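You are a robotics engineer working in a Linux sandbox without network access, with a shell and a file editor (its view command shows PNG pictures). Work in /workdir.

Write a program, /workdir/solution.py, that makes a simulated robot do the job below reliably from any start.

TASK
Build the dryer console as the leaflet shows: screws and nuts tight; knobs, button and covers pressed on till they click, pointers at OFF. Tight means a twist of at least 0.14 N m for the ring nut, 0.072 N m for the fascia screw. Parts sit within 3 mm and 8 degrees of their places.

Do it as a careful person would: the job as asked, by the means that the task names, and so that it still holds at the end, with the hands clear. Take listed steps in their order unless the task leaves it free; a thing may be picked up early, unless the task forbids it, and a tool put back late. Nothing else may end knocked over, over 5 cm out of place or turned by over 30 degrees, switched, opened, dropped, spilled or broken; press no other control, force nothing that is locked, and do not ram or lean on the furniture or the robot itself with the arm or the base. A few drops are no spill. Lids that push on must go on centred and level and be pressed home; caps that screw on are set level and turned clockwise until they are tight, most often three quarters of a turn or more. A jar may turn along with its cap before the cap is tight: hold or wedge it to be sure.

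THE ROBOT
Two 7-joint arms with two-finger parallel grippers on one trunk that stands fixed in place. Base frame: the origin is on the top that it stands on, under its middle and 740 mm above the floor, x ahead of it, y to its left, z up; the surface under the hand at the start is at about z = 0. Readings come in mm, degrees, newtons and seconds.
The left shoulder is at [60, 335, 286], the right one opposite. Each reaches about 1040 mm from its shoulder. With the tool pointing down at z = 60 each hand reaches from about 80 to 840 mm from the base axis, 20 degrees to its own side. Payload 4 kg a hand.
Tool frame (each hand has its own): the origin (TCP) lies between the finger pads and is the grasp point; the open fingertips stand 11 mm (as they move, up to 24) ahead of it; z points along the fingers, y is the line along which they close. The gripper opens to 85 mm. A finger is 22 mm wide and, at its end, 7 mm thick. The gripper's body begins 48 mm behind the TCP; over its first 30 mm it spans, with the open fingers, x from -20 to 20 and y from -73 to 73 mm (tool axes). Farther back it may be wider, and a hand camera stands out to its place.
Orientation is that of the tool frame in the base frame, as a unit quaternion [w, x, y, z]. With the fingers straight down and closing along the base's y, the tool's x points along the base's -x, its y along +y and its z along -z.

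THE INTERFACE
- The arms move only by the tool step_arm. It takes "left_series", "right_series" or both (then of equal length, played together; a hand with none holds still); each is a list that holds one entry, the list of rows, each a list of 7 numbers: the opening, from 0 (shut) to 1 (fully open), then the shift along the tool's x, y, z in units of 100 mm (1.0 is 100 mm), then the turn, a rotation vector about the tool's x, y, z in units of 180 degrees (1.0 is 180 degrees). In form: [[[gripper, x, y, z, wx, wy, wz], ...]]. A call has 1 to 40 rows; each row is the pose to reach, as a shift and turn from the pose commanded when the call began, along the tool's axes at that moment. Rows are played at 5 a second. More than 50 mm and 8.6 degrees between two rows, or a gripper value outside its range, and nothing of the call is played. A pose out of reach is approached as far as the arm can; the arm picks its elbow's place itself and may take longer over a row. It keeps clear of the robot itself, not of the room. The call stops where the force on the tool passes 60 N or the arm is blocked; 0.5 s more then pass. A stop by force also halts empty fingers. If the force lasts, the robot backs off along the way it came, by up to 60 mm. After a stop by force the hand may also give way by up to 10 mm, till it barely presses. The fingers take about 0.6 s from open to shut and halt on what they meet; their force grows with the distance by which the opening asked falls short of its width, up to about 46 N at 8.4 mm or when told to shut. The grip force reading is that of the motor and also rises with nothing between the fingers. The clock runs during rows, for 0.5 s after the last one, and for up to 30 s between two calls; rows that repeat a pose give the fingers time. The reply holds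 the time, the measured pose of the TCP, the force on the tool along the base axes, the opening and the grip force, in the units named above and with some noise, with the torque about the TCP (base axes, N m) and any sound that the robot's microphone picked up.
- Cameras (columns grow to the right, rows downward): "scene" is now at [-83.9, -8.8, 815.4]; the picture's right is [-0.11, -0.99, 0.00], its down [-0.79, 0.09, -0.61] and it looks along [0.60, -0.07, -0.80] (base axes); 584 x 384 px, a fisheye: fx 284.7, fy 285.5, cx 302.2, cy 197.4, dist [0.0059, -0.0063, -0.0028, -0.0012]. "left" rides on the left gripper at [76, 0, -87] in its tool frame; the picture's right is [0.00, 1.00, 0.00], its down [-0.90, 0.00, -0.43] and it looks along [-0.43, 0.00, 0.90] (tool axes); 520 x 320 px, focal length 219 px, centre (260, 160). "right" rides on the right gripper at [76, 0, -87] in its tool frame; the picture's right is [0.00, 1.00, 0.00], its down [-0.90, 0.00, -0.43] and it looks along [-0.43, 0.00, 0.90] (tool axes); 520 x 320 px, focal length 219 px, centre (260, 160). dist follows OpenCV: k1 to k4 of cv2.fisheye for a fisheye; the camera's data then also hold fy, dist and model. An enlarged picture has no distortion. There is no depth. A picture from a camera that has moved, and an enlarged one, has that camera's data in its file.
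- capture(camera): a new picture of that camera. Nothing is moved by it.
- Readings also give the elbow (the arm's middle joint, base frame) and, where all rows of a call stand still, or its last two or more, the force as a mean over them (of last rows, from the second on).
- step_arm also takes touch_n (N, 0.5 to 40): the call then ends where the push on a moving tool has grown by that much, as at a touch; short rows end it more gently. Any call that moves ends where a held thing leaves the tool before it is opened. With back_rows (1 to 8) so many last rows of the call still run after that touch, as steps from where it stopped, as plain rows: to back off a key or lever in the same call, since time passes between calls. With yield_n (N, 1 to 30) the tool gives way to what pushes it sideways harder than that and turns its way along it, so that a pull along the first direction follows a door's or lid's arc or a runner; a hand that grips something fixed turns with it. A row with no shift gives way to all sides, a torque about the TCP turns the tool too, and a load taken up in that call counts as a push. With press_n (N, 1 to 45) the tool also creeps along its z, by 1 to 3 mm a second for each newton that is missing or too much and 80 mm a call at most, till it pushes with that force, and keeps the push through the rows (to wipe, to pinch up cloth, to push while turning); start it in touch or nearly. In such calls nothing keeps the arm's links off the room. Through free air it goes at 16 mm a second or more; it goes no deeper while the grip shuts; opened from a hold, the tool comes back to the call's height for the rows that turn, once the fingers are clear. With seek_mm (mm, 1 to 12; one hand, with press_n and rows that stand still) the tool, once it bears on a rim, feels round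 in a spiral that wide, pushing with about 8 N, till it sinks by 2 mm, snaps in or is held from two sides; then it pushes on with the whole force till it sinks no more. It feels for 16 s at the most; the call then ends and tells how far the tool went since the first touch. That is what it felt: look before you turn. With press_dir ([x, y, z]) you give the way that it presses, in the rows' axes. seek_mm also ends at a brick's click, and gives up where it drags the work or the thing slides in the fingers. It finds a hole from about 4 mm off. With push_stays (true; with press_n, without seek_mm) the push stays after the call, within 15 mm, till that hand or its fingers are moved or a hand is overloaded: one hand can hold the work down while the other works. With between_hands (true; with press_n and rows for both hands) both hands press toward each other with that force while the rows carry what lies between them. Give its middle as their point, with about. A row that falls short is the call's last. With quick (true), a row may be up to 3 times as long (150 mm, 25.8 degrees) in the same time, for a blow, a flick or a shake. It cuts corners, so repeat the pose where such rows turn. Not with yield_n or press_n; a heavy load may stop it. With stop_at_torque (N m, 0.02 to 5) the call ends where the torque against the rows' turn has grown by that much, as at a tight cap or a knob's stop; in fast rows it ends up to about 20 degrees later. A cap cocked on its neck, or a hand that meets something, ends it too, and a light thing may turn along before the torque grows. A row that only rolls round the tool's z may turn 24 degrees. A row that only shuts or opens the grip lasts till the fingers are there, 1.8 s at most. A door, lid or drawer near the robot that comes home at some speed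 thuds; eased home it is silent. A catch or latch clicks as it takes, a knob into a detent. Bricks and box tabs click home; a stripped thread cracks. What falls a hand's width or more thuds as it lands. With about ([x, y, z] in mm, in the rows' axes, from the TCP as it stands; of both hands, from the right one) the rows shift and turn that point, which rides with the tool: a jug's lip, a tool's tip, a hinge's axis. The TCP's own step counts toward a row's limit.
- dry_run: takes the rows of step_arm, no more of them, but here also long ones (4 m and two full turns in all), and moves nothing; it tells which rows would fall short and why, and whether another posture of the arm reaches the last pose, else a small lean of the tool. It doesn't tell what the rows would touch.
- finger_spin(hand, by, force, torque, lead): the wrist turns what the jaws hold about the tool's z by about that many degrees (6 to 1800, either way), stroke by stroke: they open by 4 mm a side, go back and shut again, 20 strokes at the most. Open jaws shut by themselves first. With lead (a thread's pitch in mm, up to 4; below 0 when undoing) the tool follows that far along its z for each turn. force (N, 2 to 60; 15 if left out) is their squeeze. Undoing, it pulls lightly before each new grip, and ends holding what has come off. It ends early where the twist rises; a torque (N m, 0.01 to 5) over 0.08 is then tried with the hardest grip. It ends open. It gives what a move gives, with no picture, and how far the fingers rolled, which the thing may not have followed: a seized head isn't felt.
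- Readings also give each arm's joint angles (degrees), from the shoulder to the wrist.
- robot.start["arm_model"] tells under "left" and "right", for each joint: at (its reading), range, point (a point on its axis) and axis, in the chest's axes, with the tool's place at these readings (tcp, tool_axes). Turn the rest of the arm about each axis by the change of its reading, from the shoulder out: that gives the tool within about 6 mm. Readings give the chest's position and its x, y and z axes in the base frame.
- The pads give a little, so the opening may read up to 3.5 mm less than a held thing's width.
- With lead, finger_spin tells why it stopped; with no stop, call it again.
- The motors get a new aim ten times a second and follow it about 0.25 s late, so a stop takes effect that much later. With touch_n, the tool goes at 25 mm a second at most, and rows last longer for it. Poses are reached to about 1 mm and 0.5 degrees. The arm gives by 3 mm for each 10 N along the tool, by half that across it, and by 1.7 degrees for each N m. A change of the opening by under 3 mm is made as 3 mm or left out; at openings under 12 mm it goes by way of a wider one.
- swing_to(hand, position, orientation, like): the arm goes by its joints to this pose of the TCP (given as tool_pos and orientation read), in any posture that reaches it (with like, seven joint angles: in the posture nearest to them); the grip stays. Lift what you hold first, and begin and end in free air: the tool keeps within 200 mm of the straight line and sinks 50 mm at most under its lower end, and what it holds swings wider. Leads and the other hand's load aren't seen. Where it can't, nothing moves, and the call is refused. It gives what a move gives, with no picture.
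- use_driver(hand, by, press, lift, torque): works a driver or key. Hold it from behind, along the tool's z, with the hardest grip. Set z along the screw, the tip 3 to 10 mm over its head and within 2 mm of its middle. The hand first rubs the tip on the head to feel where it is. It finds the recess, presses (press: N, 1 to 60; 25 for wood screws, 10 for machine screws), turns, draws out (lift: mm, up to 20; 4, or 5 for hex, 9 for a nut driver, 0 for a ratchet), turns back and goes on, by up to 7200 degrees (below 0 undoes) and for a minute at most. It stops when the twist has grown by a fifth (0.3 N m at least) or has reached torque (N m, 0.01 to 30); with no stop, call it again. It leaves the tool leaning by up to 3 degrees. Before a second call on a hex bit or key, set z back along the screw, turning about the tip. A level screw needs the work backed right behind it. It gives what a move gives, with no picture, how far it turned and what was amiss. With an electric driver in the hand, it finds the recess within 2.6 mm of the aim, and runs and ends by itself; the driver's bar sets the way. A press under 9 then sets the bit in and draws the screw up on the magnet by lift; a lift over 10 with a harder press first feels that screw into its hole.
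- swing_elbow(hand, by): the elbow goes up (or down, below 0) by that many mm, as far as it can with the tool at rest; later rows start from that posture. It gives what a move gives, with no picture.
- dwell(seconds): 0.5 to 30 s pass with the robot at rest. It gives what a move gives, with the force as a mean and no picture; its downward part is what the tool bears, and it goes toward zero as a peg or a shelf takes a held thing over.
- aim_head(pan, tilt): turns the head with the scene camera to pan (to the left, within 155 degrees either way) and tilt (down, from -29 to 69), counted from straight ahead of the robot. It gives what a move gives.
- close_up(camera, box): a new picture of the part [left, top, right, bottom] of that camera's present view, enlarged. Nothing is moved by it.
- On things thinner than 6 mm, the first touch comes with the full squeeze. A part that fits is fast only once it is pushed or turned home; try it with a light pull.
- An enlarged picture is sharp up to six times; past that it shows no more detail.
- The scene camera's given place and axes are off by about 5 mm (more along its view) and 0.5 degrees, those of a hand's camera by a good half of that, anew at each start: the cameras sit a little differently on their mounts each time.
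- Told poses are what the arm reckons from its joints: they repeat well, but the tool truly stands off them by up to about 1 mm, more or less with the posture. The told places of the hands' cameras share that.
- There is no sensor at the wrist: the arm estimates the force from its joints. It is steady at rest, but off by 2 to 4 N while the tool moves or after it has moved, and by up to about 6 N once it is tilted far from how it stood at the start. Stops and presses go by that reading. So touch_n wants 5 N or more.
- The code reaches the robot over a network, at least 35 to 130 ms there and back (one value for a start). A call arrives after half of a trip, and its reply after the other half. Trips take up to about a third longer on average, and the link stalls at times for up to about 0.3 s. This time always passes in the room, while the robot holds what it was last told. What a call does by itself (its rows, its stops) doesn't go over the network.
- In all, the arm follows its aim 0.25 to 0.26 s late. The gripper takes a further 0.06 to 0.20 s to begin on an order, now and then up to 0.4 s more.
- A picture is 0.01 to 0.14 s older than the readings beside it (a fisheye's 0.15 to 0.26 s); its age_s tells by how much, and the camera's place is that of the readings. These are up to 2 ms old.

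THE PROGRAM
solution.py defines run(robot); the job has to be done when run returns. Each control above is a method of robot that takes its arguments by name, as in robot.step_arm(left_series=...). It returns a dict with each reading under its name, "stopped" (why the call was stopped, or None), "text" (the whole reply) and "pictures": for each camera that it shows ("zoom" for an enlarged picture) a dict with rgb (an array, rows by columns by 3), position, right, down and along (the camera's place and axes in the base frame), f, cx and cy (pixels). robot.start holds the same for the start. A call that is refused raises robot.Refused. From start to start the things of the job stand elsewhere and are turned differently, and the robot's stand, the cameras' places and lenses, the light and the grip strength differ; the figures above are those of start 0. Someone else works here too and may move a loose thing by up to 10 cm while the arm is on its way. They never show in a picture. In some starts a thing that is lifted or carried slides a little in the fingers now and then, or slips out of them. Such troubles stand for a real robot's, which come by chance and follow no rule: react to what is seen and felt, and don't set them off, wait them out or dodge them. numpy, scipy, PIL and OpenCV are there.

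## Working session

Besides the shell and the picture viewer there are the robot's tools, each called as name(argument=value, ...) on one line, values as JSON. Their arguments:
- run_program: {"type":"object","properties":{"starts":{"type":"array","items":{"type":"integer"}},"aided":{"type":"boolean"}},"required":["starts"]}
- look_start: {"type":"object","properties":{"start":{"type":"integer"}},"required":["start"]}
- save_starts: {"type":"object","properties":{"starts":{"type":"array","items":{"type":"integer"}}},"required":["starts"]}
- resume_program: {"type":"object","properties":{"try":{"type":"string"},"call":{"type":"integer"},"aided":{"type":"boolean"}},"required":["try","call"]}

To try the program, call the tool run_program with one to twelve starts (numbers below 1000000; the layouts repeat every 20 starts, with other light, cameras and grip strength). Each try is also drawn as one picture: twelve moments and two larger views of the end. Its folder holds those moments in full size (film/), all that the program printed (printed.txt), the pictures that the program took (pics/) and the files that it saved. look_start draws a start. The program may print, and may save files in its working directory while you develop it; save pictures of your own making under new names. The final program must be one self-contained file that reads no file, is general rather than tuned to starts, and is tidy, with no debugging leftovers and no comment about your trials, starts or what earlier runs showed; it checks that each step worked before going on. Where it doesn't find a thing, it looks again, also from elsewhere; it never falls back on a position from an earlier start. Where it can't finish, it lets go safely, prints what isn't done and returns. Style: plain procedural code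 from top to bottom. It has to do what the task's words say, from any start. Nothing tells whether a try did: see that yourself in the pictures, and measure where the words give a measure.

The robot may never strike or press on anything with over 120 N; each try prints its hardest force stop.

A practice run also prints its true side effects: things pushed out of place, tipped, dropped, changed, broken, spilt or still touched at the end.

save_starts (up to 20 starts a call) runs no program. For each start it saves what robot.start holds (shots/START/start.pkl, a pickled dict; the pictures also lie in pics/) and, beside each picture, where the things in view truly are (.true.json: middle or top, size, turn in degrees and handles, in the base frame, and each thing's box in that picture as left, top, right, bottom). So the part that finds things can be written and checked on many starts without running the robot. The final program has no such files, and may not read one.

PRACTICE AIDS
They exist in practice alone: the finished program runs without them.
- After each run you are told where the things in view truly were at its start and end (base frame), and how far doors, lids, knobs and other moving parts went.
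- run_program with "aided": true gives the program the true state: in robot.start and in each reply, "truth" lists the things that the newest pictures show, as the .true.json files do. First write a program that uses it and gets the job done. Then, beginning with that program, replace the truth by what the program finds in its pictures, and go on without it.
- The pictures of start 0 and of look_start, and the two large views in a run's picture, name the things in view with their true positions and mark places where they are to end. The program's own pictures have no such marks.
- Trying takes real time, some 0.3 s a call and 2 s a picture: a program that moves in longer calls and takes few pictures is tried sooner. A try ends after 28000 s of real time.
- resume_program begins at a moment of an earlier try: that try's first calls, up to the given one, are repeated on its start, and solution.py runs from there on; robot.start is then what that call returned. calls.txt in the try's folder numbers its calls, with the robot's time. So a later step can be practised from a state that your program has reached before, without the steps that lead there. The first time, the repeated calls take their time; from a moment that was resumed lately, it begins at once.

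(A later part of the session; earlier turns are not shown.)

```bash
cd /workdir && cat src/c_motion.py src/d_vision.py
```

```text
# ---------------------------------------------------------------- moving the arms

def note(reply):
    READINGS.update({key: value for key, value in reply.items() if key.startswith(HANDS)})
    if "left the tool" in (reply.get("stopped") or ""):
        raise Mishap("it slipped from the fingers")
    return reply


def tool(hand):
    w, x, y, z = READINGS[hand + "_orientation"]
    pose = shift(*READINGS[hand + "_tool_pos"])
    pose[:3, :3] = Rotation.from_quat([x, y, z, w]).as_matrix()
    return pose


def opening(hand):
    return READINGS[hand + "_grip_width"]


def azimuth(hand, point):
    return bearing(np.asarray(point)[:2] - SHOULDER[hand][:2])


def hand_pose(point, yaw, lean=(0., 0.)):
    """Fingers down; at yaw 180 the camera is on the far side. lean is a level rotation vector."""
    return shift(*point) @ turn(*lean) @ turn(z=yaw) @ DOWN


def hand_terms(hand, pose):
    """Point, yaw and lean of a pose, the yaw counted so that no move passes the wrist's end stop."""
    axis = np.cross([0, 0, -1.], pose[:3, 2])
    lean = axis[:2] / max(np.linalg.norm(axis), 1e-9) * tilt_of(pose @ DOWN)
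    yaw = yaw_of(turn(*-lean) @ pose @ DOWN)
    ahead = azimuth(hand, carry(pose, [0, 0, -WRIST_TO_TCP]))
    return np.r_[pose[:3, 3], ahead + (yaw - ahead) % 360, lean]


def awkwardness(hand, pose):
    """How far the wrist is rolled from the middle of its range."""
    return abs(wrap(hand_terms(hand, pose)[3] - azimuth(hand, pose[:3, 3]) - 180))


def at_ease(hand, point):
    """Fingers down at a point, with the wrist in the middle of its range."""
    return hand_pose(point, 180 + azimuth(hand, point))


def lies_over(pose):
    return tilt_of(pose @ DOWN) > 55


def arm_pose(hand, joints):
    a, b, c, d, e, f, g = joints * SIDE[hand] ** np.arange(1, 8)
    return shift(*SHOULDER[hand]) @ turn(z=-a) @ turn(y=b) @ shift(z=UPPER_ARM) @ turn(z=c) @ turn(y=d) \
        @ shift(z=FOREARM) @ turn(z=e) @ turn(y=f) @ shift(z=WRIST_TO_TCP) @ turn(z=g + 180)


def joints_for(hand, pose):
    """The joint angles that reach a pose with the elbow up; a hand that lies over may have its wrist bent back."""
    span = carry(pose, [0, 0, -WRIST_TO_TCP]) - SHOULDER[hand]
    bend = np.arccos(np.clip((span @ span - UPPER_ARM ** 2 - FOREARM ** 2) / (2 * UPPER_ARM * FOREARM), -1, 1))
    pitch = np.arctan2(np.hypot(*span[:2]), span[2]) - np.arctan2(FOREARM * np.sin(bend), UPPER_ARM + FOREARM * np.cos(bend))
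    wrist = inverse(turn(z=bearing(span)) @ turn(y=np.degrees(pitch + bend))) @ pose @ turn(z=180)
    wrist = Rotation.from_matrix(wrist[:3, :3]).as_euler("ZYZ", degrees=True) * [SIDE[hand], 1, SIDE[hand]]
    if lies_over(pose):
        wrist = min(wrist, wrap(wrist * [1, -1, 1] + [180, 0, 180]), key=lambda angles: abs(angles).max())
    return np.r_[-SIDE[hand] * bearing(span), np.degrees(pitch), 0, np.degrees(bend), wrist]


def slack(hand, pose):
    """How many degrees the joint that is nearest to its end has left at a pose; below 0 the pose is out of reach."""
    joints = joints_for(hand, pose)
    return min(joints[3] - 22, *([170, 100, 170, 140, 170, 113, 170 if lies_over(pose) else 360] - abs(joints)))


def play(robot, hand, poses, grips=None, **options):
    """Plays poses that are given in the tool's present frame."""
    grips = grips or [GRIP[hand]] * len(poses)
    GRIP[hand] = grips[-1]
    rows = [[grip / 85] + (as_vector(pose) / [100, 100, 100, 180, 180, 180]).tolist() for grip, pose in zip(grips, poses)]
    return note(robot.step_arm(**{hand + "_series": [rows]}, **options))


def path_through(hand, poses, step=45.):
    """Straight lines from the first pose through the others, as hand terms at most step mm and 8 degrees apart."""
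    here, path = hand_terms(hand, poses[0]), []
    roll, wrist = here[3] - azimuth(hand, here) - 180, -SIDE[hand] * READINGS[hand + "_joint angles"][6]
    if abs(roll) > 130 and roll * wrist < 0:
        here[3] -= 360 * np.sign(roll)
    for pose in poses[1:]:
        way = hand_terms(hand, pose) - here
        if abs(wrap(way[3])) < 35:
            way[3] = wrap(way[3])
        count = int(max(np.linalg.norm(way[:3]) / step, (abs(way[3]) + np.linalg.norm(way[4:])) / 8)) + 1
        path += [here + way * (i + 1) / count for i in range(count)]
        here = here + way
    return path


def move(robot, hand, *goals, grip=None, step=45., rest=0, **options):
    """Goes through the goals in straight lines."""
    if grip is not None:
        GRIP[hand] = float(np.clip(grip, 0, 85))
    path = path_through(hand, [tool(hand), *goals], step)
    path += path[-1:] * rest
    while True:
        count, back = 1, inverse(tool(hand))
        while count < min(40, len(path)) and abs(path[count][3] - path[0][3]) < 140:
            count += 1
        reply = play(robot, hand, [back @ hand_pose(t[:3], t[3], t[4:]) for t in path[:count]], **options)
        path = path[count:]
        if not path or reply["stopped"] or "out of reach" in reply["text"]:
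            return reply


def set_grip(robot, hand, width, rows=1):
    GRIP[hand] = float(np.clip(width, 0, 85))
    play(robot, hand, [np.eye(4)] * rows)
    return opening(hand)


def swing(robot, hand, goal):
    """Brings the arm by its joints to a pose with the elbow up, in stages that keep the TCP near the straight line."""
    first, last, origin = np.array(READINGS[hand + "_joint angles"]), joints_for(hand, goal), tool(hand)[:3, 3]
    count, bearers = int(abs(last - first).max() / 45) + 1, np.eye(7)[:, [0, 1, 3]]
    for share in np.arange(1, count + 1) / count:
        joints, point = first + share * (last - first), origin + share * (goal[:3, 3] - origin)
        joints += bearers @ least_squares(lambda by: arm_pose(hand, joints + bearers @ by)[:3, 3] - point, np.zeros(3)).x
        x, y, z, w = Rotation.from_matrix(arm_pose(hand, joints)[:3, :3]).as_quat().tolist()
        try:
            note(robot.swing_to(hand=hand, position=point.tolist(), orientation=[w, x, y, z], like=joints.tolist()))
        except robot.Refused:
            raise Mishap(f"the {hand} arm can't swing round there") from None
# ---------------------------------------------------------------- pictures

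def camera_pose(picture):
    u, _, v = np.linalg.svd(np.c_[picture["right"], picture["down"], picture["along"]])
    pose = shift(*picture["position"])
    pose[:3, :3] = u @ v
    return pose


def make_view(picture, hand):
    """A picture with the measured pose of its camera; covers lists what stands in the way."""
    pose = camera_pose(picture) @ inverse(MOUNT[hand]["told"])
    return dict(rgb=picture["rgb"], f=picture["f"], centre=np.array([picture["cx"], picture["cy"]]), tool=pose,
                camera=pose @ MOUNT[hand]["true"], covers=[(pose, solid(gripper_blocks(opening(hand))))],
                image=cv2.GaussianBlur(np.sqrt(picture["rgb"].astype(np.float32) + 6) * 16, (0, 0), .8), fields={})


def snap(robot, hand, target, zoom):
    """A picture from a hand's camera, enlarged round a point in the room."""
    point = carry(inverse(tool(hand) @ MOUNT[hand]["true"]), target)
    size, half = MOUNT[hand]["size"], MOUNT[hand]["size"] / 2 / zoom
    middle = np.clip(point[:2] / max(point[2], 1) * MOUNT[hand]["f"] + size / 2, half, size - half)
    reply = robot.close_up(camera=hand, box=np.r_[middle - half, middle + half].round().tolist())
    return make_view(reply["pictures"]["zoom"], hand)


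def panorama(robot, hand):
    """The camera's whole view at twice its size: four enlarged quarters, each given the whole view's exposure."""
    whole = robot.capture(camera=hand)["pictures"][hand]["rgb"].astype(np.float32)
    w, h = (MOUNT[hand]["size"] / 2).astype(int).tolist()
    rgb, tiles = np.zeros((4 * h, 4 * w, 3), np.uint8), []
    for x, y in ((0, 0), (w, 0), (0, h), (w, h)):
        tiles.append(robot.close_up(camera=hand, box=[x, y, x + w, y + h])["pictures"]["zoom"])
        small, quarter = cv2.resize(tiles[-1]["rgb"], (w, h), interpolation=cv2.INTER_AREA), whole[y:y + h, x:x + w]
        unclipped = np.maximum(small, quarter).max(2) <= max(240, np.percentile(np.maximum(small, quarter), 30))
        gain = np.median((quarter[unclipped] + 1) / (small[unclipped] + 1.), axis=0)
        rgb[2 * y:2 * y + 2 * h, 2 * x:2 * x + 2 * w] = np.clip(tiles[-1]["rgb"] * gain, 0, 255)
    return make_view(dict(tiles[0], rgb=rgb), hand)


def project(view, points):
    seen = carry(inverse(view["camera"]), points)
    return seen[..., :2] / np.maximum(seen[..., 2:], 1) * view["f"] + view["centre"]


def sample(image, pixels, kind=cv2.INTER_LINEAR):
    return cv2.remap(image, (pixels - .5).astype(np.float32), None, kind)


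def scale_at(view, pose):
    """Pixels for each mm."""
    return view["f"] / max(carry(inverse(view["camera"]), pose[:3, 3])[2], 60)


def hidden(points, eye, shape, inset=.4):
    ray = eye - points
    ray[abs(ray) < 1e-9] = 1e-9
    result = np.zeros(len(points), bool)
    for block in shape["blocks"]:
        a, b = (np.array(block[0::2]) + inset - points) / ray, (np.array(block[1::2]) - inset - points) / ray
        result |= np.maximum(np.minimum(a, b).max(1), 0) < np.minimum(np.maximum(a, b).min(1), 1)
    for x, y, r, z0, z1 in shape["drums"]:
        span = np.sort(np.clip((np.array([z0 + inset, z1 - inset]) - points[:, 2:]) / ray[:, 2:], 0, 1))
        offset = points[:, :2] - [x, y]
        nearest = np.clip(-(offset * ray[:, :2]).sum(1) / (ray[:, :2] ** 2).sum(1), span[:, 0], span[:, 1])
        result |= (span[:, 1] > span[:, 0]) & (np.linalg.norm(offset + nearest[:, None] * ray[:, :2], axis=1) < r - inset)
    return result


def in_sight(view, points, border=5):
    pixels = project(view, points)
    result = (pixels > border).all(1) & (pixels < np.array(view["rgb"].shape[1::-1]) - border).all(1)
    for pose, shape in view["covers"]:
        back = inverse(pose @ shape["rest"])
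        result &= ~hidden(carry(back, points), carry(back, view["camera"][:3, 3]), shape, -.3)
    return result


def outline(shape, eye):
    """The edges of a shape that face an eye, with the flanks of its drums."""
    edges = [shape["edges"]]
    for x, y, r, z0, z1 in shape["drums"]:
        spread = np.arccos(min(r / np.hypot(eye[0] - x, eye[1] - y), 1.))
        for a in np.arctan2(eye[1] - y, eye[0] - x) + np.array([-spread, spread]):
            foot = np.array([x + r * np.cos(a), y + r * np.sin(a), 0])
            edges.append(line(foot + [0, 0, z0], foot + [0, 0, z1], min(2., r / 3), .6))
    edges = np.vstack(edges)
    return edges[~hidden(edges[:, :3], eye, shape)]


def visible_edges(view, shape, pose):
    """Points of the shape that the view shows, with their pixels and the edges' normals there."""
    edges = outline(shape, carry(inverse(pose @ shape["rest"]), view["camera"][:3, 3]))
    edges = np.c_[carry(shape["rest"], edges[:, :3]), edges[:, 3:] @ shape["rest"][:3, :3].T]
    edges = edges[in_sight(view, carry(pose, edges[:, :3]))]
    pixels = project(view, carry(pose, edges[:, :3]))
    along = project(view, carry(pose, edges[:, :3] + .1 * edges[:, 3:])) - pixels
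    along /= np.linalg.norm(along, axis=1, keepdims=True) + 1e-12
    return edges[:, :3], pixels, along[:, ::-1] * [-1, 1]


def doubled(normals):
    return np.stack([normals[..., 0] ** 2 - normals[..., 1] ** 2, 2 * normals[..., 0] * normals[..., 1]], -1)


def edge_field(image):
    """Thin edges, each pixel a vector of up to unit length at twice the angle of the edge's normal."""
    gx, gy = (cv2.Sobel(image, cv2.CV_32F, *order, scale=1 / 8) for order in ((1, 0), (0, 1)))
    field = np.dstack([(gx * gx - gy * gy).sum(2), 2 * (gx * gy).sum(2)])
    power = np.linalg.norm(field, axis=2) + 1e-6
    angle = np.arctan2(field[..., 1], field[..., 0]) / 2
    grid, normal = np.dstack(np.indices(power.shape)[::-1]) + .5, np.dstack([np.cos(angle), np.sin(angle)])
    crest = (power >= sample(power, grid + normal)) & (power > sample(power, grid - normal))
    return field * (crest * np.clip((np.sqrt(power) - 1.5) / 4, 0, 1) / power)[..., None].astype(np.float32)


def spread(field, blur):
    return cv2.GaussianBlur(field, (0, 0), blur) * np.float32(2.5 * blur)


def field_of(view, blur):
    fields = view["fields"]
    if 0 not in fields:
        fields[0] = edge_field(view["image"])
    if blur not in fields:
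        fields[blur] = spread(fields[0], blur)
    return fields[blur]


# ---------------------------------------------------------------- fitting shapes to pictures

def match(view, shape, pose):
    """The share of a shape's visible edges that the picture bears out, 0 to 1; those across the others must agree too."""
    _, pixels, normals = visible_edges(view, shape, pose)
    if len(pixels) < 15:
        return 0.
    blur = float(np.clip(np.round(.4 * scale_at(view, pose), 1), 1., 2.))
    directions = doubled(normals)
    agreement = np.clip((sample(field_of(view, blur), pixels[None])[0] * directions).sum(1), 0, 1)
    alike = directions[::4] @ directions.T
    across = agreement[alike[(alike > .9).sum(1).argmax()] < .5]
    return float(min(agreement.mean(), 1.7 * across.sum() / max(len(across), 6)))


def explore(sights, pose, sigma, count=900, blurs=(1., .6, .4)):
    """The best of many poses that are drawn round the given one, sigma being their spread."""
    best, width = np.zeros(6), np.array(sigma, float)
    for blur_mm in blurs:
        trials = best + np.vstack([np.zeros(6), RANDOM.normal(size=(count, 6)) * width])
        turns = Rotation.from_rotvec(trials[:, 3:], degrees=True).as_matrix()
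        score = -.002 * ((trials / sigma) ** 2).sum(1)
        for view, shape in sights:
            points, _, normals = visible_edges(view, shape, pose @ as_pose(best))
            if len(points) < 15:
                continue
            chosen = RANDOM.permutation(len(points))[:250]
            pixels = project(view, carry(pose, points[chosen] @ turns.transpose(0, 2, 1) + trials[:, None, :3]))
            blur = float(max(1., np.round(blur_mm * scale_at(view, pose @ shift(*points.mean(0))))))
            agreement = (sample(field_of(view, blur), pixels) * doubled(normals[chosen])).sum(2)
            score += np.clip(agreement, -.3, 1).mean(1) / len(sights)
        best, width, count = trials[score.argmax()], width * .35, 900
    return pose @ as_pose(best)


def nearest_edges(view, pixels, normals, reach):
    """How far along each normal the picture has an edge, and how sure that is."""
    steps = np.arange(-np.ceil(reach) - 1, np.ceil(reach) + 1.1, .5)
    across = pixels[:, None] + steps[:, None] * normals[:, None]
    profile = sum(sample(view["image"], across + side * normals[:, None, ::-1] * [1, -1], cv2.INTER_CUBIC)
                  for side in (-1.5, 0, 1.5)) / 3
    slope = np.linalg.norm(profile[:, 2:] - profile[:, :-2], axis=2)
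    before, here, after = slope[:, :-2], slope[:, 1:-1], slope[:, 2:]
    peaks = here * ((here >= after) & (here > before))
    index = np.arange(len(pixels)), (np.sqrt(peaks) * np.exp(-(steps[2:-2] / reach) ** 2)).argmax(1)
    bend = np.minimum(before[index] - 2 * here[index] + after[index], -1e-6)
    return steps[2:-2][index[1]] + np.clip(.25 * (before - after)[index] / bend, -.5, .5), np.clip((peaks[index] - 2) / 6, 0, 1)


def refine(sights, pose, prior, sigma, reaches=(1.2, .8, .5, .5), noise=.3):
    """Least squares on the edges of (view, shape) pairs, with a pull toward the prior pose."""
    nudges = [as_pose(.01 * row) for row in np.eye(6)]
    for reach in reaches:
        slopes, errors, weights, limits = [np.zeros((0, 6))], [[]], [[]], [[]]
        for view, shape in sights:
            points, pixels, normals = visible_edges(view, shape, pose)
            if len(points) < 8:
                continue
            scale = scale_at(view, pose @ shift(*points.mean(0)))
            reach_px = max(reach * scale, 1.5)
            offsets, sure = nearest_edges(view, pixels, normals, reach_px)
            moved = [((project(view, carry(pose @ nudge, points)) - pixels) * normals).sum(1) for nudge in nudges]
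            slopes.append(np.transpose(moved) / .01 / scale)
            errors.append(offsets / scale)
            weights.append(sure / noise ** 2)
            limits.append(np.full(len(points), .35 * reach_px / scale))
        slopes, errors, weights, limits = map(np.concatenate, (slopes, errors, weights, limits))
        pull, drift, change = np.array(sigma, float) ** -2, as_vector(inverse(prior) @ pose), np.zeros(6)
        for _ in range(6):
            trust = weights / (1 + ((errors - slopes @ change) / limits) ** 2)
            change = np.linalg.solve(slopes.T @ (slopes * trust[:, None]) + np.diag(pull), slopes.T @ (trust * errors) - pull * drift)
        pose = pose @ as_pose(change)
    return pose


def fit(view, shape, prior, sigma, axes=None):
    """The pose of a shape that stands near the prior one, and how well it matches; sigma is along and about the axes."""
    axes = prior if axes is None else axes
    offset = inverse(axes) @ prior
    sights = [(view, shape | dict(rest=offset @ shape["rest"]))]
    blurs = (1., .6, .4) if max(sigma[:3]) < 3.5 else (2.5, 1.5, 1., .6, .4)
    pose = refine(sights, explore(sights, axes, sigma, 300 * len(blurs), blurs), axes, sigma)
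    return pose @ offset, match(*sights[0], pose)


def match_of(result):
    return result[1]


def finger_sight(robot, hand, width, zoom):
    """A picture of the fingertips, and their outline in the frame of the camera as it is told."""
    width = set_grip(robot, hand, width, 2) if abs(width - opening(hand)) > 1 else opening(hand)
    view = snap(robot, hand, carry(tool(hand), [0, 0, tip_length(width) - 8]), zoom)
    view.update(camera=np.eye(4), covers=[])
    edges, back = finger_shape(width)["edges"], inverse(MOUNT[hand]["told"])
    return view, make_shape([np.c_[carry(back, edges[:, :3]), edges[:, 3:] @ back[:3, :3].T]])


def fit_fingers(sights):
    """The error in a camera's mounting, and how well the fingers' outline then matches."""
    results = []
    for depth in (-7, 0, 7):
        error = explore(sights, shift(z=depth), [2.5, 2.5, 3.5, .01, .01, .01], 6000, (.5, .3, .2))
        error = refine(sights, error, np.eye(4), [2, 2, 4, .3, .3, .3], (.6, .5, .3, .2, .2), .1)
        results.append((error, min(match(view, shape, error) for view, shape in sights)))
    return max(results, key=match_of)


def mount_as_told(robot, hand):
    picture = robot.start["pictures"][hand]
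    told = inverse(tool(hand)) @ camera_pose(picture)
    told[:3, :3] = (turn(y=-25.5) @ turn(z=90))[:3, :3]
    MOUNT[hand] = dict(told=told, true=told, f=picture["f"], size=np.array(picture["rgb"].shape[1::-1], float))


def calibrate(robot, hand):
    """Measures how the camera sits on its hand, from the outline of the hand's own fingers."""
    for attempt in range(4):
        error, quality = fit_fingers([finger_sight(robot, hand, 85, 2.6), finger_sight(robot, hand, 30, 5.)])
        if quality > .55:
            MOUNT[hand]["true"] = MOUNT[hand]["told"] @ inverse(error)
            return
        move(robot, hand, shift(x=40) @ tool(hand) @ turn(z=20))
    raise Trouble(f"the {hand} camera doesn't show its fingers")
```

```bash
cd /workdir && cat src/e_search.py src/f_world.py
```

```text
# ---------------------------------------------------------------- finding things

# Bounds on red over green, blue over green, and brightness over that of the whole picture.
COLOURS = {"white": (.9, 1.22, .78, 1.08, 1.05, 9), "blue": (0, .97, 1.12, 9, 0, 9), "green": (0, .95, 0, .86, 0, 9),
           "orange": (1.2, 1.9, 0, .78, .7, 9), "red": (1.7, 99, .5, 1.3, 0, 9), "dark": (.85, 1.28, .76, 1.2, 0, .85),
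           "grey": (.88, 1.22, .78, 1.12, .65, 9), "cream": (.97, 1.26, .7, .97, .9, 9)}


def coloured(rgb, colour, light=None):
    r, g, b = np.moveaxis(rgb.astype(np.float32) + 1, -1, 0)
    low, high = COLOURS[colour][0::2], COLOURS[colour][1::2]
    values = [r / g, b / g] + ([(r + g + b) / 3 / light] if light else [])
    return np.all([(value > lo) & (value < hi) for value, lo, hi in zip(values, low, high)], axis=0)


def light_of(view):
    return float(np.median(view["rgb"][:int(.6 * len(view["rgb"]))], axis=(0, 1)).mean())


def colour_share(view, shape, pose, light=None):
    dabs = carry(pose, shape["dabs"])
    dabs = dabs[in_sight(view, dabs)]
    return float(coloured(sample(view["rgb"], project(view, dabs)[None]), shape["colour"], light).mean()) if len(dabs) else 0.


def on_plane(view, pixels, z):
    rays = np.c_[(np.array(pixels, float) - view["centre"]) / view["f"], np.ones(len(pixels))] @ view["camera"][:3, :3].T
    eye = view["camera"][:3, 3]
    return eye + rays * ((z - eye[2]) / np.minimum(rays[:, 2], -.2))[:, None]


def from_above(view, z, cell):
    """What the view shows of the level z, as a map: its points, colours and edges, and where it is seen."""
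    key = z, cell, len(view["covers"])
    if key not in view["fields"]:
        h, w = view["rgb"].shape[:2]
        corners = on_plane(view, [(0, 0), (w, 0), (0, h), (w, h)], z)[:, :2]
        low, high = np.maximum(corners.min(0), WORK_AREA[0]), np.minimum(corners.max(0), WORK_AREA[1])
        x, y = np.meshgrid(*(np.arange(a, max(b, a + 9 * cell), cell) for a, b in zip(low, high)))
        points = np.dstack([x, y, np.full_like(x, z)])
        coarse = points[1::3, 1::3]
        seen = in_sight(view, coarse.reshape(-1, 3), 2).reshape(coarse.shape[:2]).astype(np.uint8)
        seen = cv2.erode(cv2.resize(seen, x.shape[::-1], interpolation=cv2.INTER_NEAREST), np.ones((3, 3)))
        pixels, density = project(view, points), cell * scale_at(view, shift(*points.mean((0, 1))))
        image = cv2.GaussianBlur(view["image"], (0, 0), .35 * density) if density > 1.5 else view["image"]
        field = spread(edge_field(sample(image, pixels)) * seen[..., None], 1.1)
        view["fields"][key] = points, sample(view["rgb"], pixels), field, seen > 0
    return view["fields"][key]


def stamp(points, values, cell, radius):
    """Points with their values, laid into a square kernel."""
    kernel = np.zeros((2 * radius + 1, 2 * radius + 1), np.float32)
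    column, row = (np.round(points[:, :2] / cell).astype(int) + radius).T
    np.add.at(kernel, (row, column), values / len(points))
    return kernel


def candidates(view, shape, foot, count):
    """The level poses at which a shape's edges and colour best fit the view."""
    cell = shape["cell"]
    points, rgb, field, seen = from_above(view, foot + shape["face"], cell)
    edges = shape["edges"][(abs(shape["edges"][:, 2] - shape["face"]) < 3) & (abs(shape["edges"][:, 5]) < .5)]
    radius = int(shape["size"] / cell) + 3
    paint = (coloured(rgb, shape["colour"], light_of(view)) & seen).astype(np.float32) if shape["colour"] else None
    if paint is not None and cv2.blur(paint, (7, 7)).max() < .4:
        return []
    best, best_yaw = np.full(points.shape[:2], -1., np.float32), np.zeros(points.shape[:2])
    for yaw in np.arange(0, max(shape["period"], 1), np.degrees(1.6 * cell / shape["size"])) if shape["period"] else [0.]:
        places, normals = carry(turn(z=yaw), edges[:, :3]), -doubled(carry(turn(z=yaw), edges[:, 3:]))
        score = sum(cv2.filter2D(field[..., i], -1, stamp(places, normals[:, i], cell, radius), borderType=cv2.BORDER_CONSTANT)
                    for i in (0, 1))
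        if paint is not None:
            dabs = stamp(carry(turn(z=yaw), shape["dabs"]), np.ones(len(shape["dabs"])), cell, radius)
            score *= .2 + .8 * cv2.filter2D(paint, -1, dabs, borderType=cv2.BORDER_CONSTANT)
        best_yaw[score > best] = yaw
        best = np.maximum(best, score)
    poses = []
    while len(poses) < count and best.max() > .12:
        row, column = np.unravel_index(best.argmax(), best.shape)
        poses.append(upright([*points[row, column, :2], foot], 90 + wrap(best_yaw[row, column] - 90, shape["period"] or 1)))
        cv2.circle(best, (int(column), int(row)), int(min(shape["size"] / 2, 12) / cell), -1., -1)
    return poses


def tab_share(view, name, pose):
    """How much of a switch's brass key tab shows where the pose puts it."""
    dabs = np.array([(x, TAB_Y[name] + y, 16.3) for x in (-4, 0, 4) for y in (0, 1.5)])
    shown = ~hidden(dabs, carry(inverse(pose), view["camera"][:3, 3]), SHAPES[name]) & in_sight(view, carry(pose, dabs))
    r, g, b = sample(view["rgb"], project(view, carry(pose, dabs))[None])[0].T + 1.
    return float(np.where(shown, (b < .55 * g) & (r > g) & (r < 1.8 * g), .35).mean())


def pointer_angle(view, pose):
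    """The angle from a knob's y to the white bar on its top."""
    angles, radii = np.meshgrid(np.radians(np.arange(360.)), np.arange(5, 12.5, .5))
    spots = np.dstack([-radii * np.sin(angles), radii * np.cos(angles), 26 + 0 * radii])
    light = np.median(sample(view["image"], project(view, carry(pose, spots))).sum(2), axis=0)
    near = abs(wrap(np.arange(360.) - light.argmax())) < 25
    weights = np.maximum(light - (light.max() + np.median(light)) / 2, 0) * near
    return np.degrees(np.angle(weights @ np.exp(1j * angles[0])))


def fit_part(view, name, prior, sigma, axes=None):
    """Like fit, with the part's tab or pointer turned to where the picture shows it."""
    pose, quality = fit(view, SHAPES[name], prior, sigma, axes)
    if name in TAB_Y:
        turns = np.arange(0, 360, SHAPES[name]["period"])
        pose = max((pose @ turn(z=yaw) for yaw in turns), key=lambda turned: tab_share(view, name, turned))
    if name == "control knob":
        pose = pose @ turn(z=pointer_angle(view, pose))
    return pose, quality


def search(view, name, foot, count=5):
    """All upright things of a name that the view shows, as (pose, match) and the best first."""
    shape, found = SHAPES[name], []
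    for guess in candidates(view, shape, foot, count):
        turns = (0, 180) if name in KEYED and shape["size"] > 100 else (0,)
        pose, quality = max((fit_part(view, name, guess @ turn(z=yaw), shape["play"]) for yaw in turns), key=match_of)
        if quality > .45 and (not shape["colour"] or colour_share(view, shape, pose, light_of(view)) > .5):
            found.append((pose, quality))
    return sorted(found, key=match_of, reverse=True)


def search_leaflet(view):
    """The leaflet's stand, found by the left corner of its white foot; the outermost fit comes first."""
    points, rgb, _, seen = from_above(view, 5., 2.5)
    paper = (rgb[..., 2] > 1.35 * np.median(rgb[..., 2][seen])) & seen
    _, labels, stats, _ = cv2.connectedComponentsWithStats(cv2.morphologyEx(paper.astype(np.uint8), cv2.MORPH_OPEN, np.ones((2, 2))))
    found = []
    for label in 1 + np.argsort(-stats[1:, cv2.CC_STAT_AREA])[:5]:
        spots = points[labels == label]
        corner = spots[(spots @ [1, .6, 0]).argmax()] * [1, 1, 0]
        for yaw in range(70, 111, 10):
            found.append(fit(view, SHAPES["leaflet"], upright(corner, yaw), [4, 4, .5, .3, .1, 4]))
    return sorted((result for result in found if result[1] > .75), key=lambda result: -result[0][:3, 3] @ [1, .6, 0])


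def specks(view, count):
    """The places where something of a screw's size stands out from what is round it."""
    points, rgb, _, seen = from_above(view, TRAY_Z, 1.)
    ground = cv2.medianBlur(rgb, 21)
    bare = seen & (ground[..., 0] > .9 * ground[..., 1]) & (ground.mean(2) > .4 * light_of(view))
    contrast = np.linalg.norm(np.sqrt(rgb.astype(np.float32)) - np.sqrt(ground.astype(np.float32)), axis=2)
    contrast = cv2.GaussianBlur(contrast * cv2.erode(bare.astype(np.uint8), np.ones((3, 3))), (0, 0), 2.5)
    steps = ring(13, 0, step=3.)[:13, :2].round().astype(int)
    lines = [np.minimum(np.roll(contrast, step, (0, 1)), np.roll(contrast, -step, (0, 1))) for step in steps]
    score = contrast - 1.3 * np.max(lines, axis=0)
    places = []
    while len(places) < count and score.max() > .5:
        row, column = np.unravel_index(score.argmax(), score.shape)
        places.append(points[row, column])
        cv2.circle(score, (int(column), int(row)), 9, 0., -1)
    return places


def screw_outline(view, pose, z, cell, radius):
    """A map round a screw's middle of the distance from its outline, as the camera throws that on the level z."""
    mask, middle = np.zeros((2 * radius + 1, 2 * radius + 1), np.uint8), carry(pose, [0, 0, 8])[:2]
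    for rings in (((1.6, 0), (2.4, 1.3), (2.4, 10.7)), ((4.45, 10.7), (4.45, 13.7), (3.5, 14.8))):
        points = np.vstack([ring(r, height, step=1.)[:, :3] for r, height in rings])
        spots = (on_plane(view, project(view, carry(pose, points)), z)[:, :2] - middle) / cell + radius
        cv2.fillConvexPoly(mask, cv2.convexHull(np.round(spots * 16).astype(np.int32)), 1, shift=4)
    distance = cv2.distanceTransform(1 - mask, cv2.DIST_L2, 5) - cv2.distanceTransform(mask, cv2.DIST_L2, 5)
    return cv2.GaussianBlur(distance + .5, (0, 0), 1) * cell


def fit_lying_screw(view, point, level, doubt):
    """The pose and match of a screw that lies near a point. Metal that goes on past its ends counts against it by doubt."""
    cell, radius, z = .3, 45, level + 3.7
    x, y = np.meshgrid(*(middle + np.arange(-120, 121) * cell for middle in point[:2]))
    points = np.dstack([x, y, np.full_like(x, z)])
    blur = max(.7, .6 * cell * scale_at(view, shift(*point)))
    logs = np.log(sample(cv2.GaussianBlur(view["rgb"].astype(np.float32), (0, 0), blur), project(view, points)) + 12)
    light, tint = logs.mean(2), cv2.GaussianBlur(logs[..., 0] - logs[..., 2], (0, 0), 1)
    ground = np.median(tint[60:-60, 60:-60])
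    glint = np.minimum(cv2.morphologyEx(light, cv2.MORPH_TOPHAT, np.ones((15, 15))), light - np.median(light[60:-60, 60:-60]))
    signs = [(cv2.morphologyEx(light, cv2.MORPH_GRADIENT, np.ones((3, 3))) - .08) / .25, (ground - tint - .1) / .1, (glint - .12) / .15]
    metal = (np.clip(np.max(signs, axis=0), 0, 1) * (tint > min(-.15, ground - .2)) * (tint < max(.45, ground - .1))).astype(np.float32)
    field, results = spread(edge_field(logs * 40), .8), []
    for yaw in range(0, 360, 6):
        distance = screw_outline(view, upright([*point[:2], level], yaw) @ shift(x=-4) @ LYING_SCREW, z, cell, radius)
        inside, outside, rim = distance < 0, (distance > .8) & (distance < 3.5), abs(distance) < .2
        normals = np.dstack(np.gradient(distance)[::-1])
        normals = doubled(normals / (np.linalg.norm(normals, axis=2, keepdims=True) + 1e-9)) * rim[..., None] / rim.sum()
        score = sum(cv2.matchTemplate(image[25:-25, 25:-25], kernel.astype(np.float32), cv2.TM_CCORR)
                    for image, kernel in ((metal, inside / inside.sum() - outside / outside.sum()), (field, 1.5 * normals)))
        score -= np.hypot(x - point[0], y - point[1])[radius + 25:-radius - 25, radius + 25:-radius - 25] / (300 if doubt else 60)
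        row, column = np.add(np.unravel_index(score.argmax(), score.shape), radius + 25)
        results.append((upright([*points[row, column, :2], level], yaw), score.max()))
    pose, score = max(results, key=match_of)
    beyond = carry(pose, list(product(np.r_[-20:-10, 11:21], (-1.5, 0, 1.5), [3.7])))
    score -= doubt * (sample(metal, (beyond[None, :, :2] - points[0, 0, :2]) / cell + .5) * in_sight(view, beyond)).mean()
    return pose @ shift(x=-4) @ LYING_SCREW, float(.63 * score)
# ---------------------------------------------------------------- what stands where

def things(but=None):
    """Pose and shape of all that has been seen."""
    return [(pose, SHAPES[name]) for name, pose in PLACE.items()] + \
           [(part["pose"], SHAPES[part["name"]]) for part in LOOSE if part is not but and part["match"] > .55]


def add_to_housing(name, seat):
    """From now on the part counts as a piece of the housing."""
    housing, part, (x, y, z) = SHAPES["housing"], SHAPES[name], seat[:3, 3]
    edges = housing["edges"]
    if name == "fascia":
        edges = edges[(abs(edges[:, :3]) > [222, 29, FASCIA_Z - .5]).any(1)]
    housing["edges"] = np.vstack([edges, part["edges"] + [x, y, z, 0, 0, 0]])
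    housing["blocks"] += [np.add(block, [x, x, y, y, z, z]) for block in part["blocks"]]
    housing["drums"] += [np.add(drum, [x, y, 0, z, z]) for drum in part["drums"]]
    WANTED[name] -= 1


def lies_on(name, point, hx, hy):
    return name in PLACE and (abs(carry(inverse(PLACE[name]), point)[:2]) < [hx, hy]).all()


def level_at(point):
    """The height of the surface under a point."""
    if lies_on("housing", point, 230, 36):
        return RIM_Z if WANTED["fascia"] else FASCIA_Z
    return TRAY_Z if any(lies_on(tray, point, *SHAPES[tray]["extent"]) for tray in TRAYS.values()) else 0.


def clearance(points, obstacles):
    """How far the nearest of the points stays from the obstacles, 20 mm at most."""
    least = 20.
    for pose, shape in obstacles:
        local = carry(inverse(pose @ shape["rest"]), points)
        local = local[np.linalg.norm(local[:, :2], axis=1) < 1.5 * shape["size"] + 20]
        if not len(local):
            continue
        for block in shape["blocks"]:
            least = min(least, np.maximum(block[0::2] - local, local - block[1::2]).max(1).min())
        for x, y, r, _, top in shape["drums"]:
            least = min(least, np.maximum(np.linalg.norm(local[:, :2] - [x, y], axis=1) - r, local[:, 2] - top).min())
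    return least


def middle_of(name, pose):
    return carry(pose, [0, 0, SHAPES[name]["face"] * .6])


def remember(name, pose, quality):
    """Notes a loose part, unless something that matches better stands in its place."""
    rivals = [part for part in LOOSE if np.linalg.norm(middle_of(part["name"], part["pose"]) - middle_of(name, pose))
              < min(SHAPES[name]["size"], SHAPES[part["name"]]["size"], 25) * .8 + 2]
    if all(part["name"] == name or part["match"] < quality for part in rivals):
        for part in rivals:
            forget(part)
        LOOSE.append(dict(name=name, pose=pose, match=quality))


def forget(part):
    LOOSE[:] = [other for other in LOOSE if other is not part]


def set_fixture(name, pose):
    """Notes where a large thing stands; what lies on the housing goes along with it."""
    for part in LOOSE if name == "housing" else []:
        if lies_on(name, part["pose"][:3, 3], 230, 36):
            part["pose"] = pose @ inverse(PLACE[name]) @ part["pose"]
    PLACE[name] = pose


def levelled(pose, z):
    return upright([*pose[:2, 3], z], yaw_of(pose))


def settled(name, pose):
    """A pose made level, and put on what the part stands on if it is about that high."""
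    level = level_at(pose[:3, 3])
    level = REST_Z if name == "fascia" and level < RIM_Z else level
    return levelled(pose, level if abs(pose[2, 3] - level) < 3.5 else pose[2, 3])


def note_fixture(view, name):
    """Checks that a large thing is still where it was, or else searches the view for it."""
    if name in PLACE and fit(view, SHAPES[name], PLACE[name], [2, 2, 1, .2, .2, .4])[1] > .45:
        return
    for pose, quality in search_leaflet(view) if name == "leaflet" else search(view, name, 0., 2):
        side = carry(inverse(PLACE["housing"]), pose[:3, 3])[0] if "housing" in PLACE else 0
        if quality > .5 and {TRAYS["left"]: side > 0, TRAYS["right"]: side < 0}.get(name, True):
            return set_fixture(name, levelled(pose, 0.))


def note_parts(view):
    """Searches a wide view for the parts that are still wanted."""
    fixtures = [(pose, SHAPES[name]) for name, pose in PLACE.items()]
    view["covers"] += fixtures
    if "housing" in PLACE:
        view["covers"].append((PLACE["housing"], solid([(-230, 230, -36, 36, 0, FASCIA_Z)])))
    for name, count in WANTED.items():
        if count and name != "fascia screw":
            for pose, quality in search(view, name, REST_Z if name == "fascia" else TRAY_Z, count + 2)[::-1]:
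                if name != "fascia" and tilt_of(pose) < 2.5:
                    pose = levelled(pose, level_at(pose[:3, 3]))
                if clearance(carry(pose, SHAPES[name]["dabs"]), fixtures) > -2:
                    remember(name, pose, quality)
    for pose, quality in search(view, "post", TRAY_Z, 6):
        if lies_on("knob tray", pose[:3, 3], *SHAPES["knob tray"]["extent"]):
            remember("post", pose, quality)


def note_screws(robot, hand, view):
    """Looks closely at the specks in a wide view until the screws that are still wanted are found."""
    view["covers"] += things()
    for point in specks(view, 12):
        if sum(part["name"] == "fascia screw" and part["match"] > .62 for part in LOOSE) >= WANTED["fascia screw"]:
            break
        close = snap(robot, hand, point, 6.)
        close["covers"] += [(pose, shape) for pose, shape in things() if shape is not SHAPES["fascia screw"]]
        pose, quality = fit_lying_screw(close, point, level_at(point), 1.3)
        if quality > .52:
            remember("fascia screw", pose, quality)
```

```bash
cd /workdir && cat src/g_travel.py
```

```text
# ---------------------------------------------------------------- getting about and looking round

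LEVELS = (115., 200., 310.)     # heights of the TCP for going from place to place
SWING_LEVEL = 150.              # and for laying the hand over
VIEWPOINTS = (("right", 520, -330), ("right", 590, -540), ("left", 340, 100), ("left", 560, 130), ("left", 380, -20),
              ("right", 600, -150), ("left", 620, 270), ("right", 420, -580), ("left", 380, 240), ("right", 560, -680))


def holding(hand):
    return GRIP[hand] == 0 and opening(hand) > 3


def at_least(pose, z):
    return raised(pose, max(0., z - pose[2, 3]))


def room_beside_leaflet(hand, poses, width):
    if "leaflet" not in PLACE:
        return 20.
    points = [carry(hand_pose(t[:3], t[3], t[4:]), hand_points(width)) for t in path_through(hand, poses, 20.)]
    return clearance(np.vstack(points), [(PLACE["leaflet"], SHAPES["leaflet"])])


def arrived(hand, goal):
    return np.linalg.norm(tool(hand)[:3, 3] - goal[:3, 3]) < 5 and angle_between(tool(hand), goal) < 3


def is_near(hand, goal):
    return apart(tool(hand), goal) < 12 and angle_between(tool(hand), goal) < 30


def stand_up(robot, hand, level):
    """Lifts the hand to a level and brings the arm back to its usual posture there."""
    move(robot, hand, at_least(tool(hand), level))
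    swing(robot, hand, at_ease(hand, at_least(tool(hand), level)[:3, 3]))


def travel(robot, hand, goal, grip=None):
    """Goes to a pose in free air, over the work and clear of the leaflet and the other hand."""
    other, side = "right" if hand == "left" else "left", -SIDE[hand]
    if side * (tool(other)[1, 3] - goal[1, 3]) < 300:
        travel(robot, other, hand_pose((470, side * max(400, side * goal[1, 3] + 400), 240), 180))
    for attempt in range(3):
        if attempt == 2 or (lies_over(tool(hand)) and not is_near(hand, goal)):
            stand_up(robot, hand, LEVELS[-1] if attempt == 2 else SWING_LEVEL)
        if lies_over(goal) and not is_near(hand, goal):
            travel(robot, hand, at_ease(hand, at_least(goal, SWING_LEVEL)[:3, 3]), grip)
            swing(robot, hand, at_least(goal, SWING_LEVEL))
        poses, width = [goal], GRIP[hand] if grip is None else grip
        if not is_near(hand, goal):
            routes = ([at_least(tool(hand), level), at_least(goal, level), goal] for level in LEVELS)
            poses = max(routes, key=lambda route: min(room_beside_leaflet(hand, [tool(hand), *route], width), 12))
        move(robot, hand, *poses, grip=grip)
        if arrived(hand, goal):
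            return
    raise Mishap(f"the {hand} hand didn't get there")


def survey(robot, hand, x, y, screws=False):
    """Looks round from high up and notes all that is seen."""
    travel(robot, hand, hand_pose((x, y, 310 if x < 540 else 250), 180, (0, -10)), None if holding(hand) else 85)
    view = panorama(robot, hand)
    for name in ["housing", TRAYS[hand]] + ["leaflet"] * bool(hand == "left" and x < 400):
        note_fixture(view, name)
    if not holding(hand):
        note_parts(view)
    if screws:
        note_screws(robot, hand, view)


def viewpoint_for(point):
    """A hand and a place within its reach from which a point is well seen."""
    hand = "left" if point[1] > -60 else "right"
    way = np.array([max(point[0] - 40, 340), point[1]]) - SHOULDER[hand][:2]
    return hand, *(SHOULDER[hand][:2] + way * min(1, 620 / np.linalg.norm(way)))


def find(robot, name):
    """The part of that name to go on with: one that is on the console already, or else the one seen best."""
    viewpoints = [viewpoint_for(point) for point in LOST] + list(VIEWPOINTS)
    LOST.clear()
    for viewpoint in viewpoints + [None]:
        parts = [part for part in LOOSE if part["name"] == name and (part["match"] > .55 or viewpoint is None)]
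        if parts:
            return max(parts, key=lambda part: part["match"] + (level_at(part["pose"][:3, 3]) > TRAY_Z))
        if viewpoint:
            survey(robot, *viewpoint, screws=name == "fascia screw")
    raise Trouble(f"no {name} is to be seen")


def look(robot, hand, point, field):
    """An enlarged picture that shows at least so many mm round a point."""
    distance = np.linalg.norm(carry(inverse(tool(hand) @ MOUNT[hand]["true"]), point))
    return snap(robot, hand, point, float(np.clip(.6 * distance / field, 1.2, 6)))


def see_housing(view, point):
    """Measures the housing where it is near a point. Returns whether it was seen."""
    prior = levelled(PLACE["housing"], 0.)
    for sigma in ([1.5, 1.5, .7, .2, .1, .3], [5, 5, .7, .2, .1, 1.5]):
        pose, quality = fit(view, SHAPES["housing"], prior, sigma, upright(point, yaw_of(prior)))
        if quality > .45:
            PLACE["housing"] = pose
            return True
    return False


def see_part(robot, hand, part, fitter=fit_part):
    """Takes a close look at a part, and at the console if it is on that, and notes how they stand."""
    name, shape = part["name"], SHAPES[part["name"]]
    middle = middle_of(name, part["pose"])
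    on_console = lies_on("housing", middle, 230, 36)
    view = look(robot, hand, middle, min(shape["size"] + 18 + 12 * on_console, 110))
    covers = view["covers"]
    if on_console:
        before, view["covers"] = PLACE["housing"], covers + [(part["pose"], shape)]
        if see_housing(view, middle):
            part["pose"] = PLACE["housing"] @ inverse(before) @ part["pose"]
    view["covers"] = covers + things(but=part)
    axes = upright(part["pose"][:3, 3], yaw_of(part["pose"]))
    spin = np.degrees(.8 / shape["size"]) if shape["period"] else .01
    if lying(part):
        results = [fit_lying_screw(view, middle, level_at(middle), 0.)]
    else:
        results = [fitter(view, name, part["pose"], [1.5, 1.5, .3, .3, .3, spin], axes)]
    if results[0][1] < .65 and not lying(part):
        pose, quality = fitter(view, name, part["pose"], [4, 4, 3, 3, 3, 3 * spin], axes)
        results.append((pose, quality - .05))
    part["pose"], quality = max(results, key=match_of)
    part["match"] = max(quality, .6)
    if quality < .45:
        lose(part, middle)
        raise Mishap("it isn't where it was")


def lose(part, point):
    forget(part)
    LOST.append(point)


def see_held(view, name, held):
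    """The pose of a held part in the tool frame; it may have slid or swung between the pads."""
    axes = view["tool"] @ shift(z=tip_length(HANDLING[name]["width"]) - 5)
    for sigma in ([1.5, .15, .7, .3, 2, .3], [4, .15, 4, .3, 8, .3]):
        pose, quality = fit(view, SHAPES[name], view["tool"] @ held, sigma, axes)
        if quality > .5:
            return inverse(view["tool"]) @ pose
    return held
```

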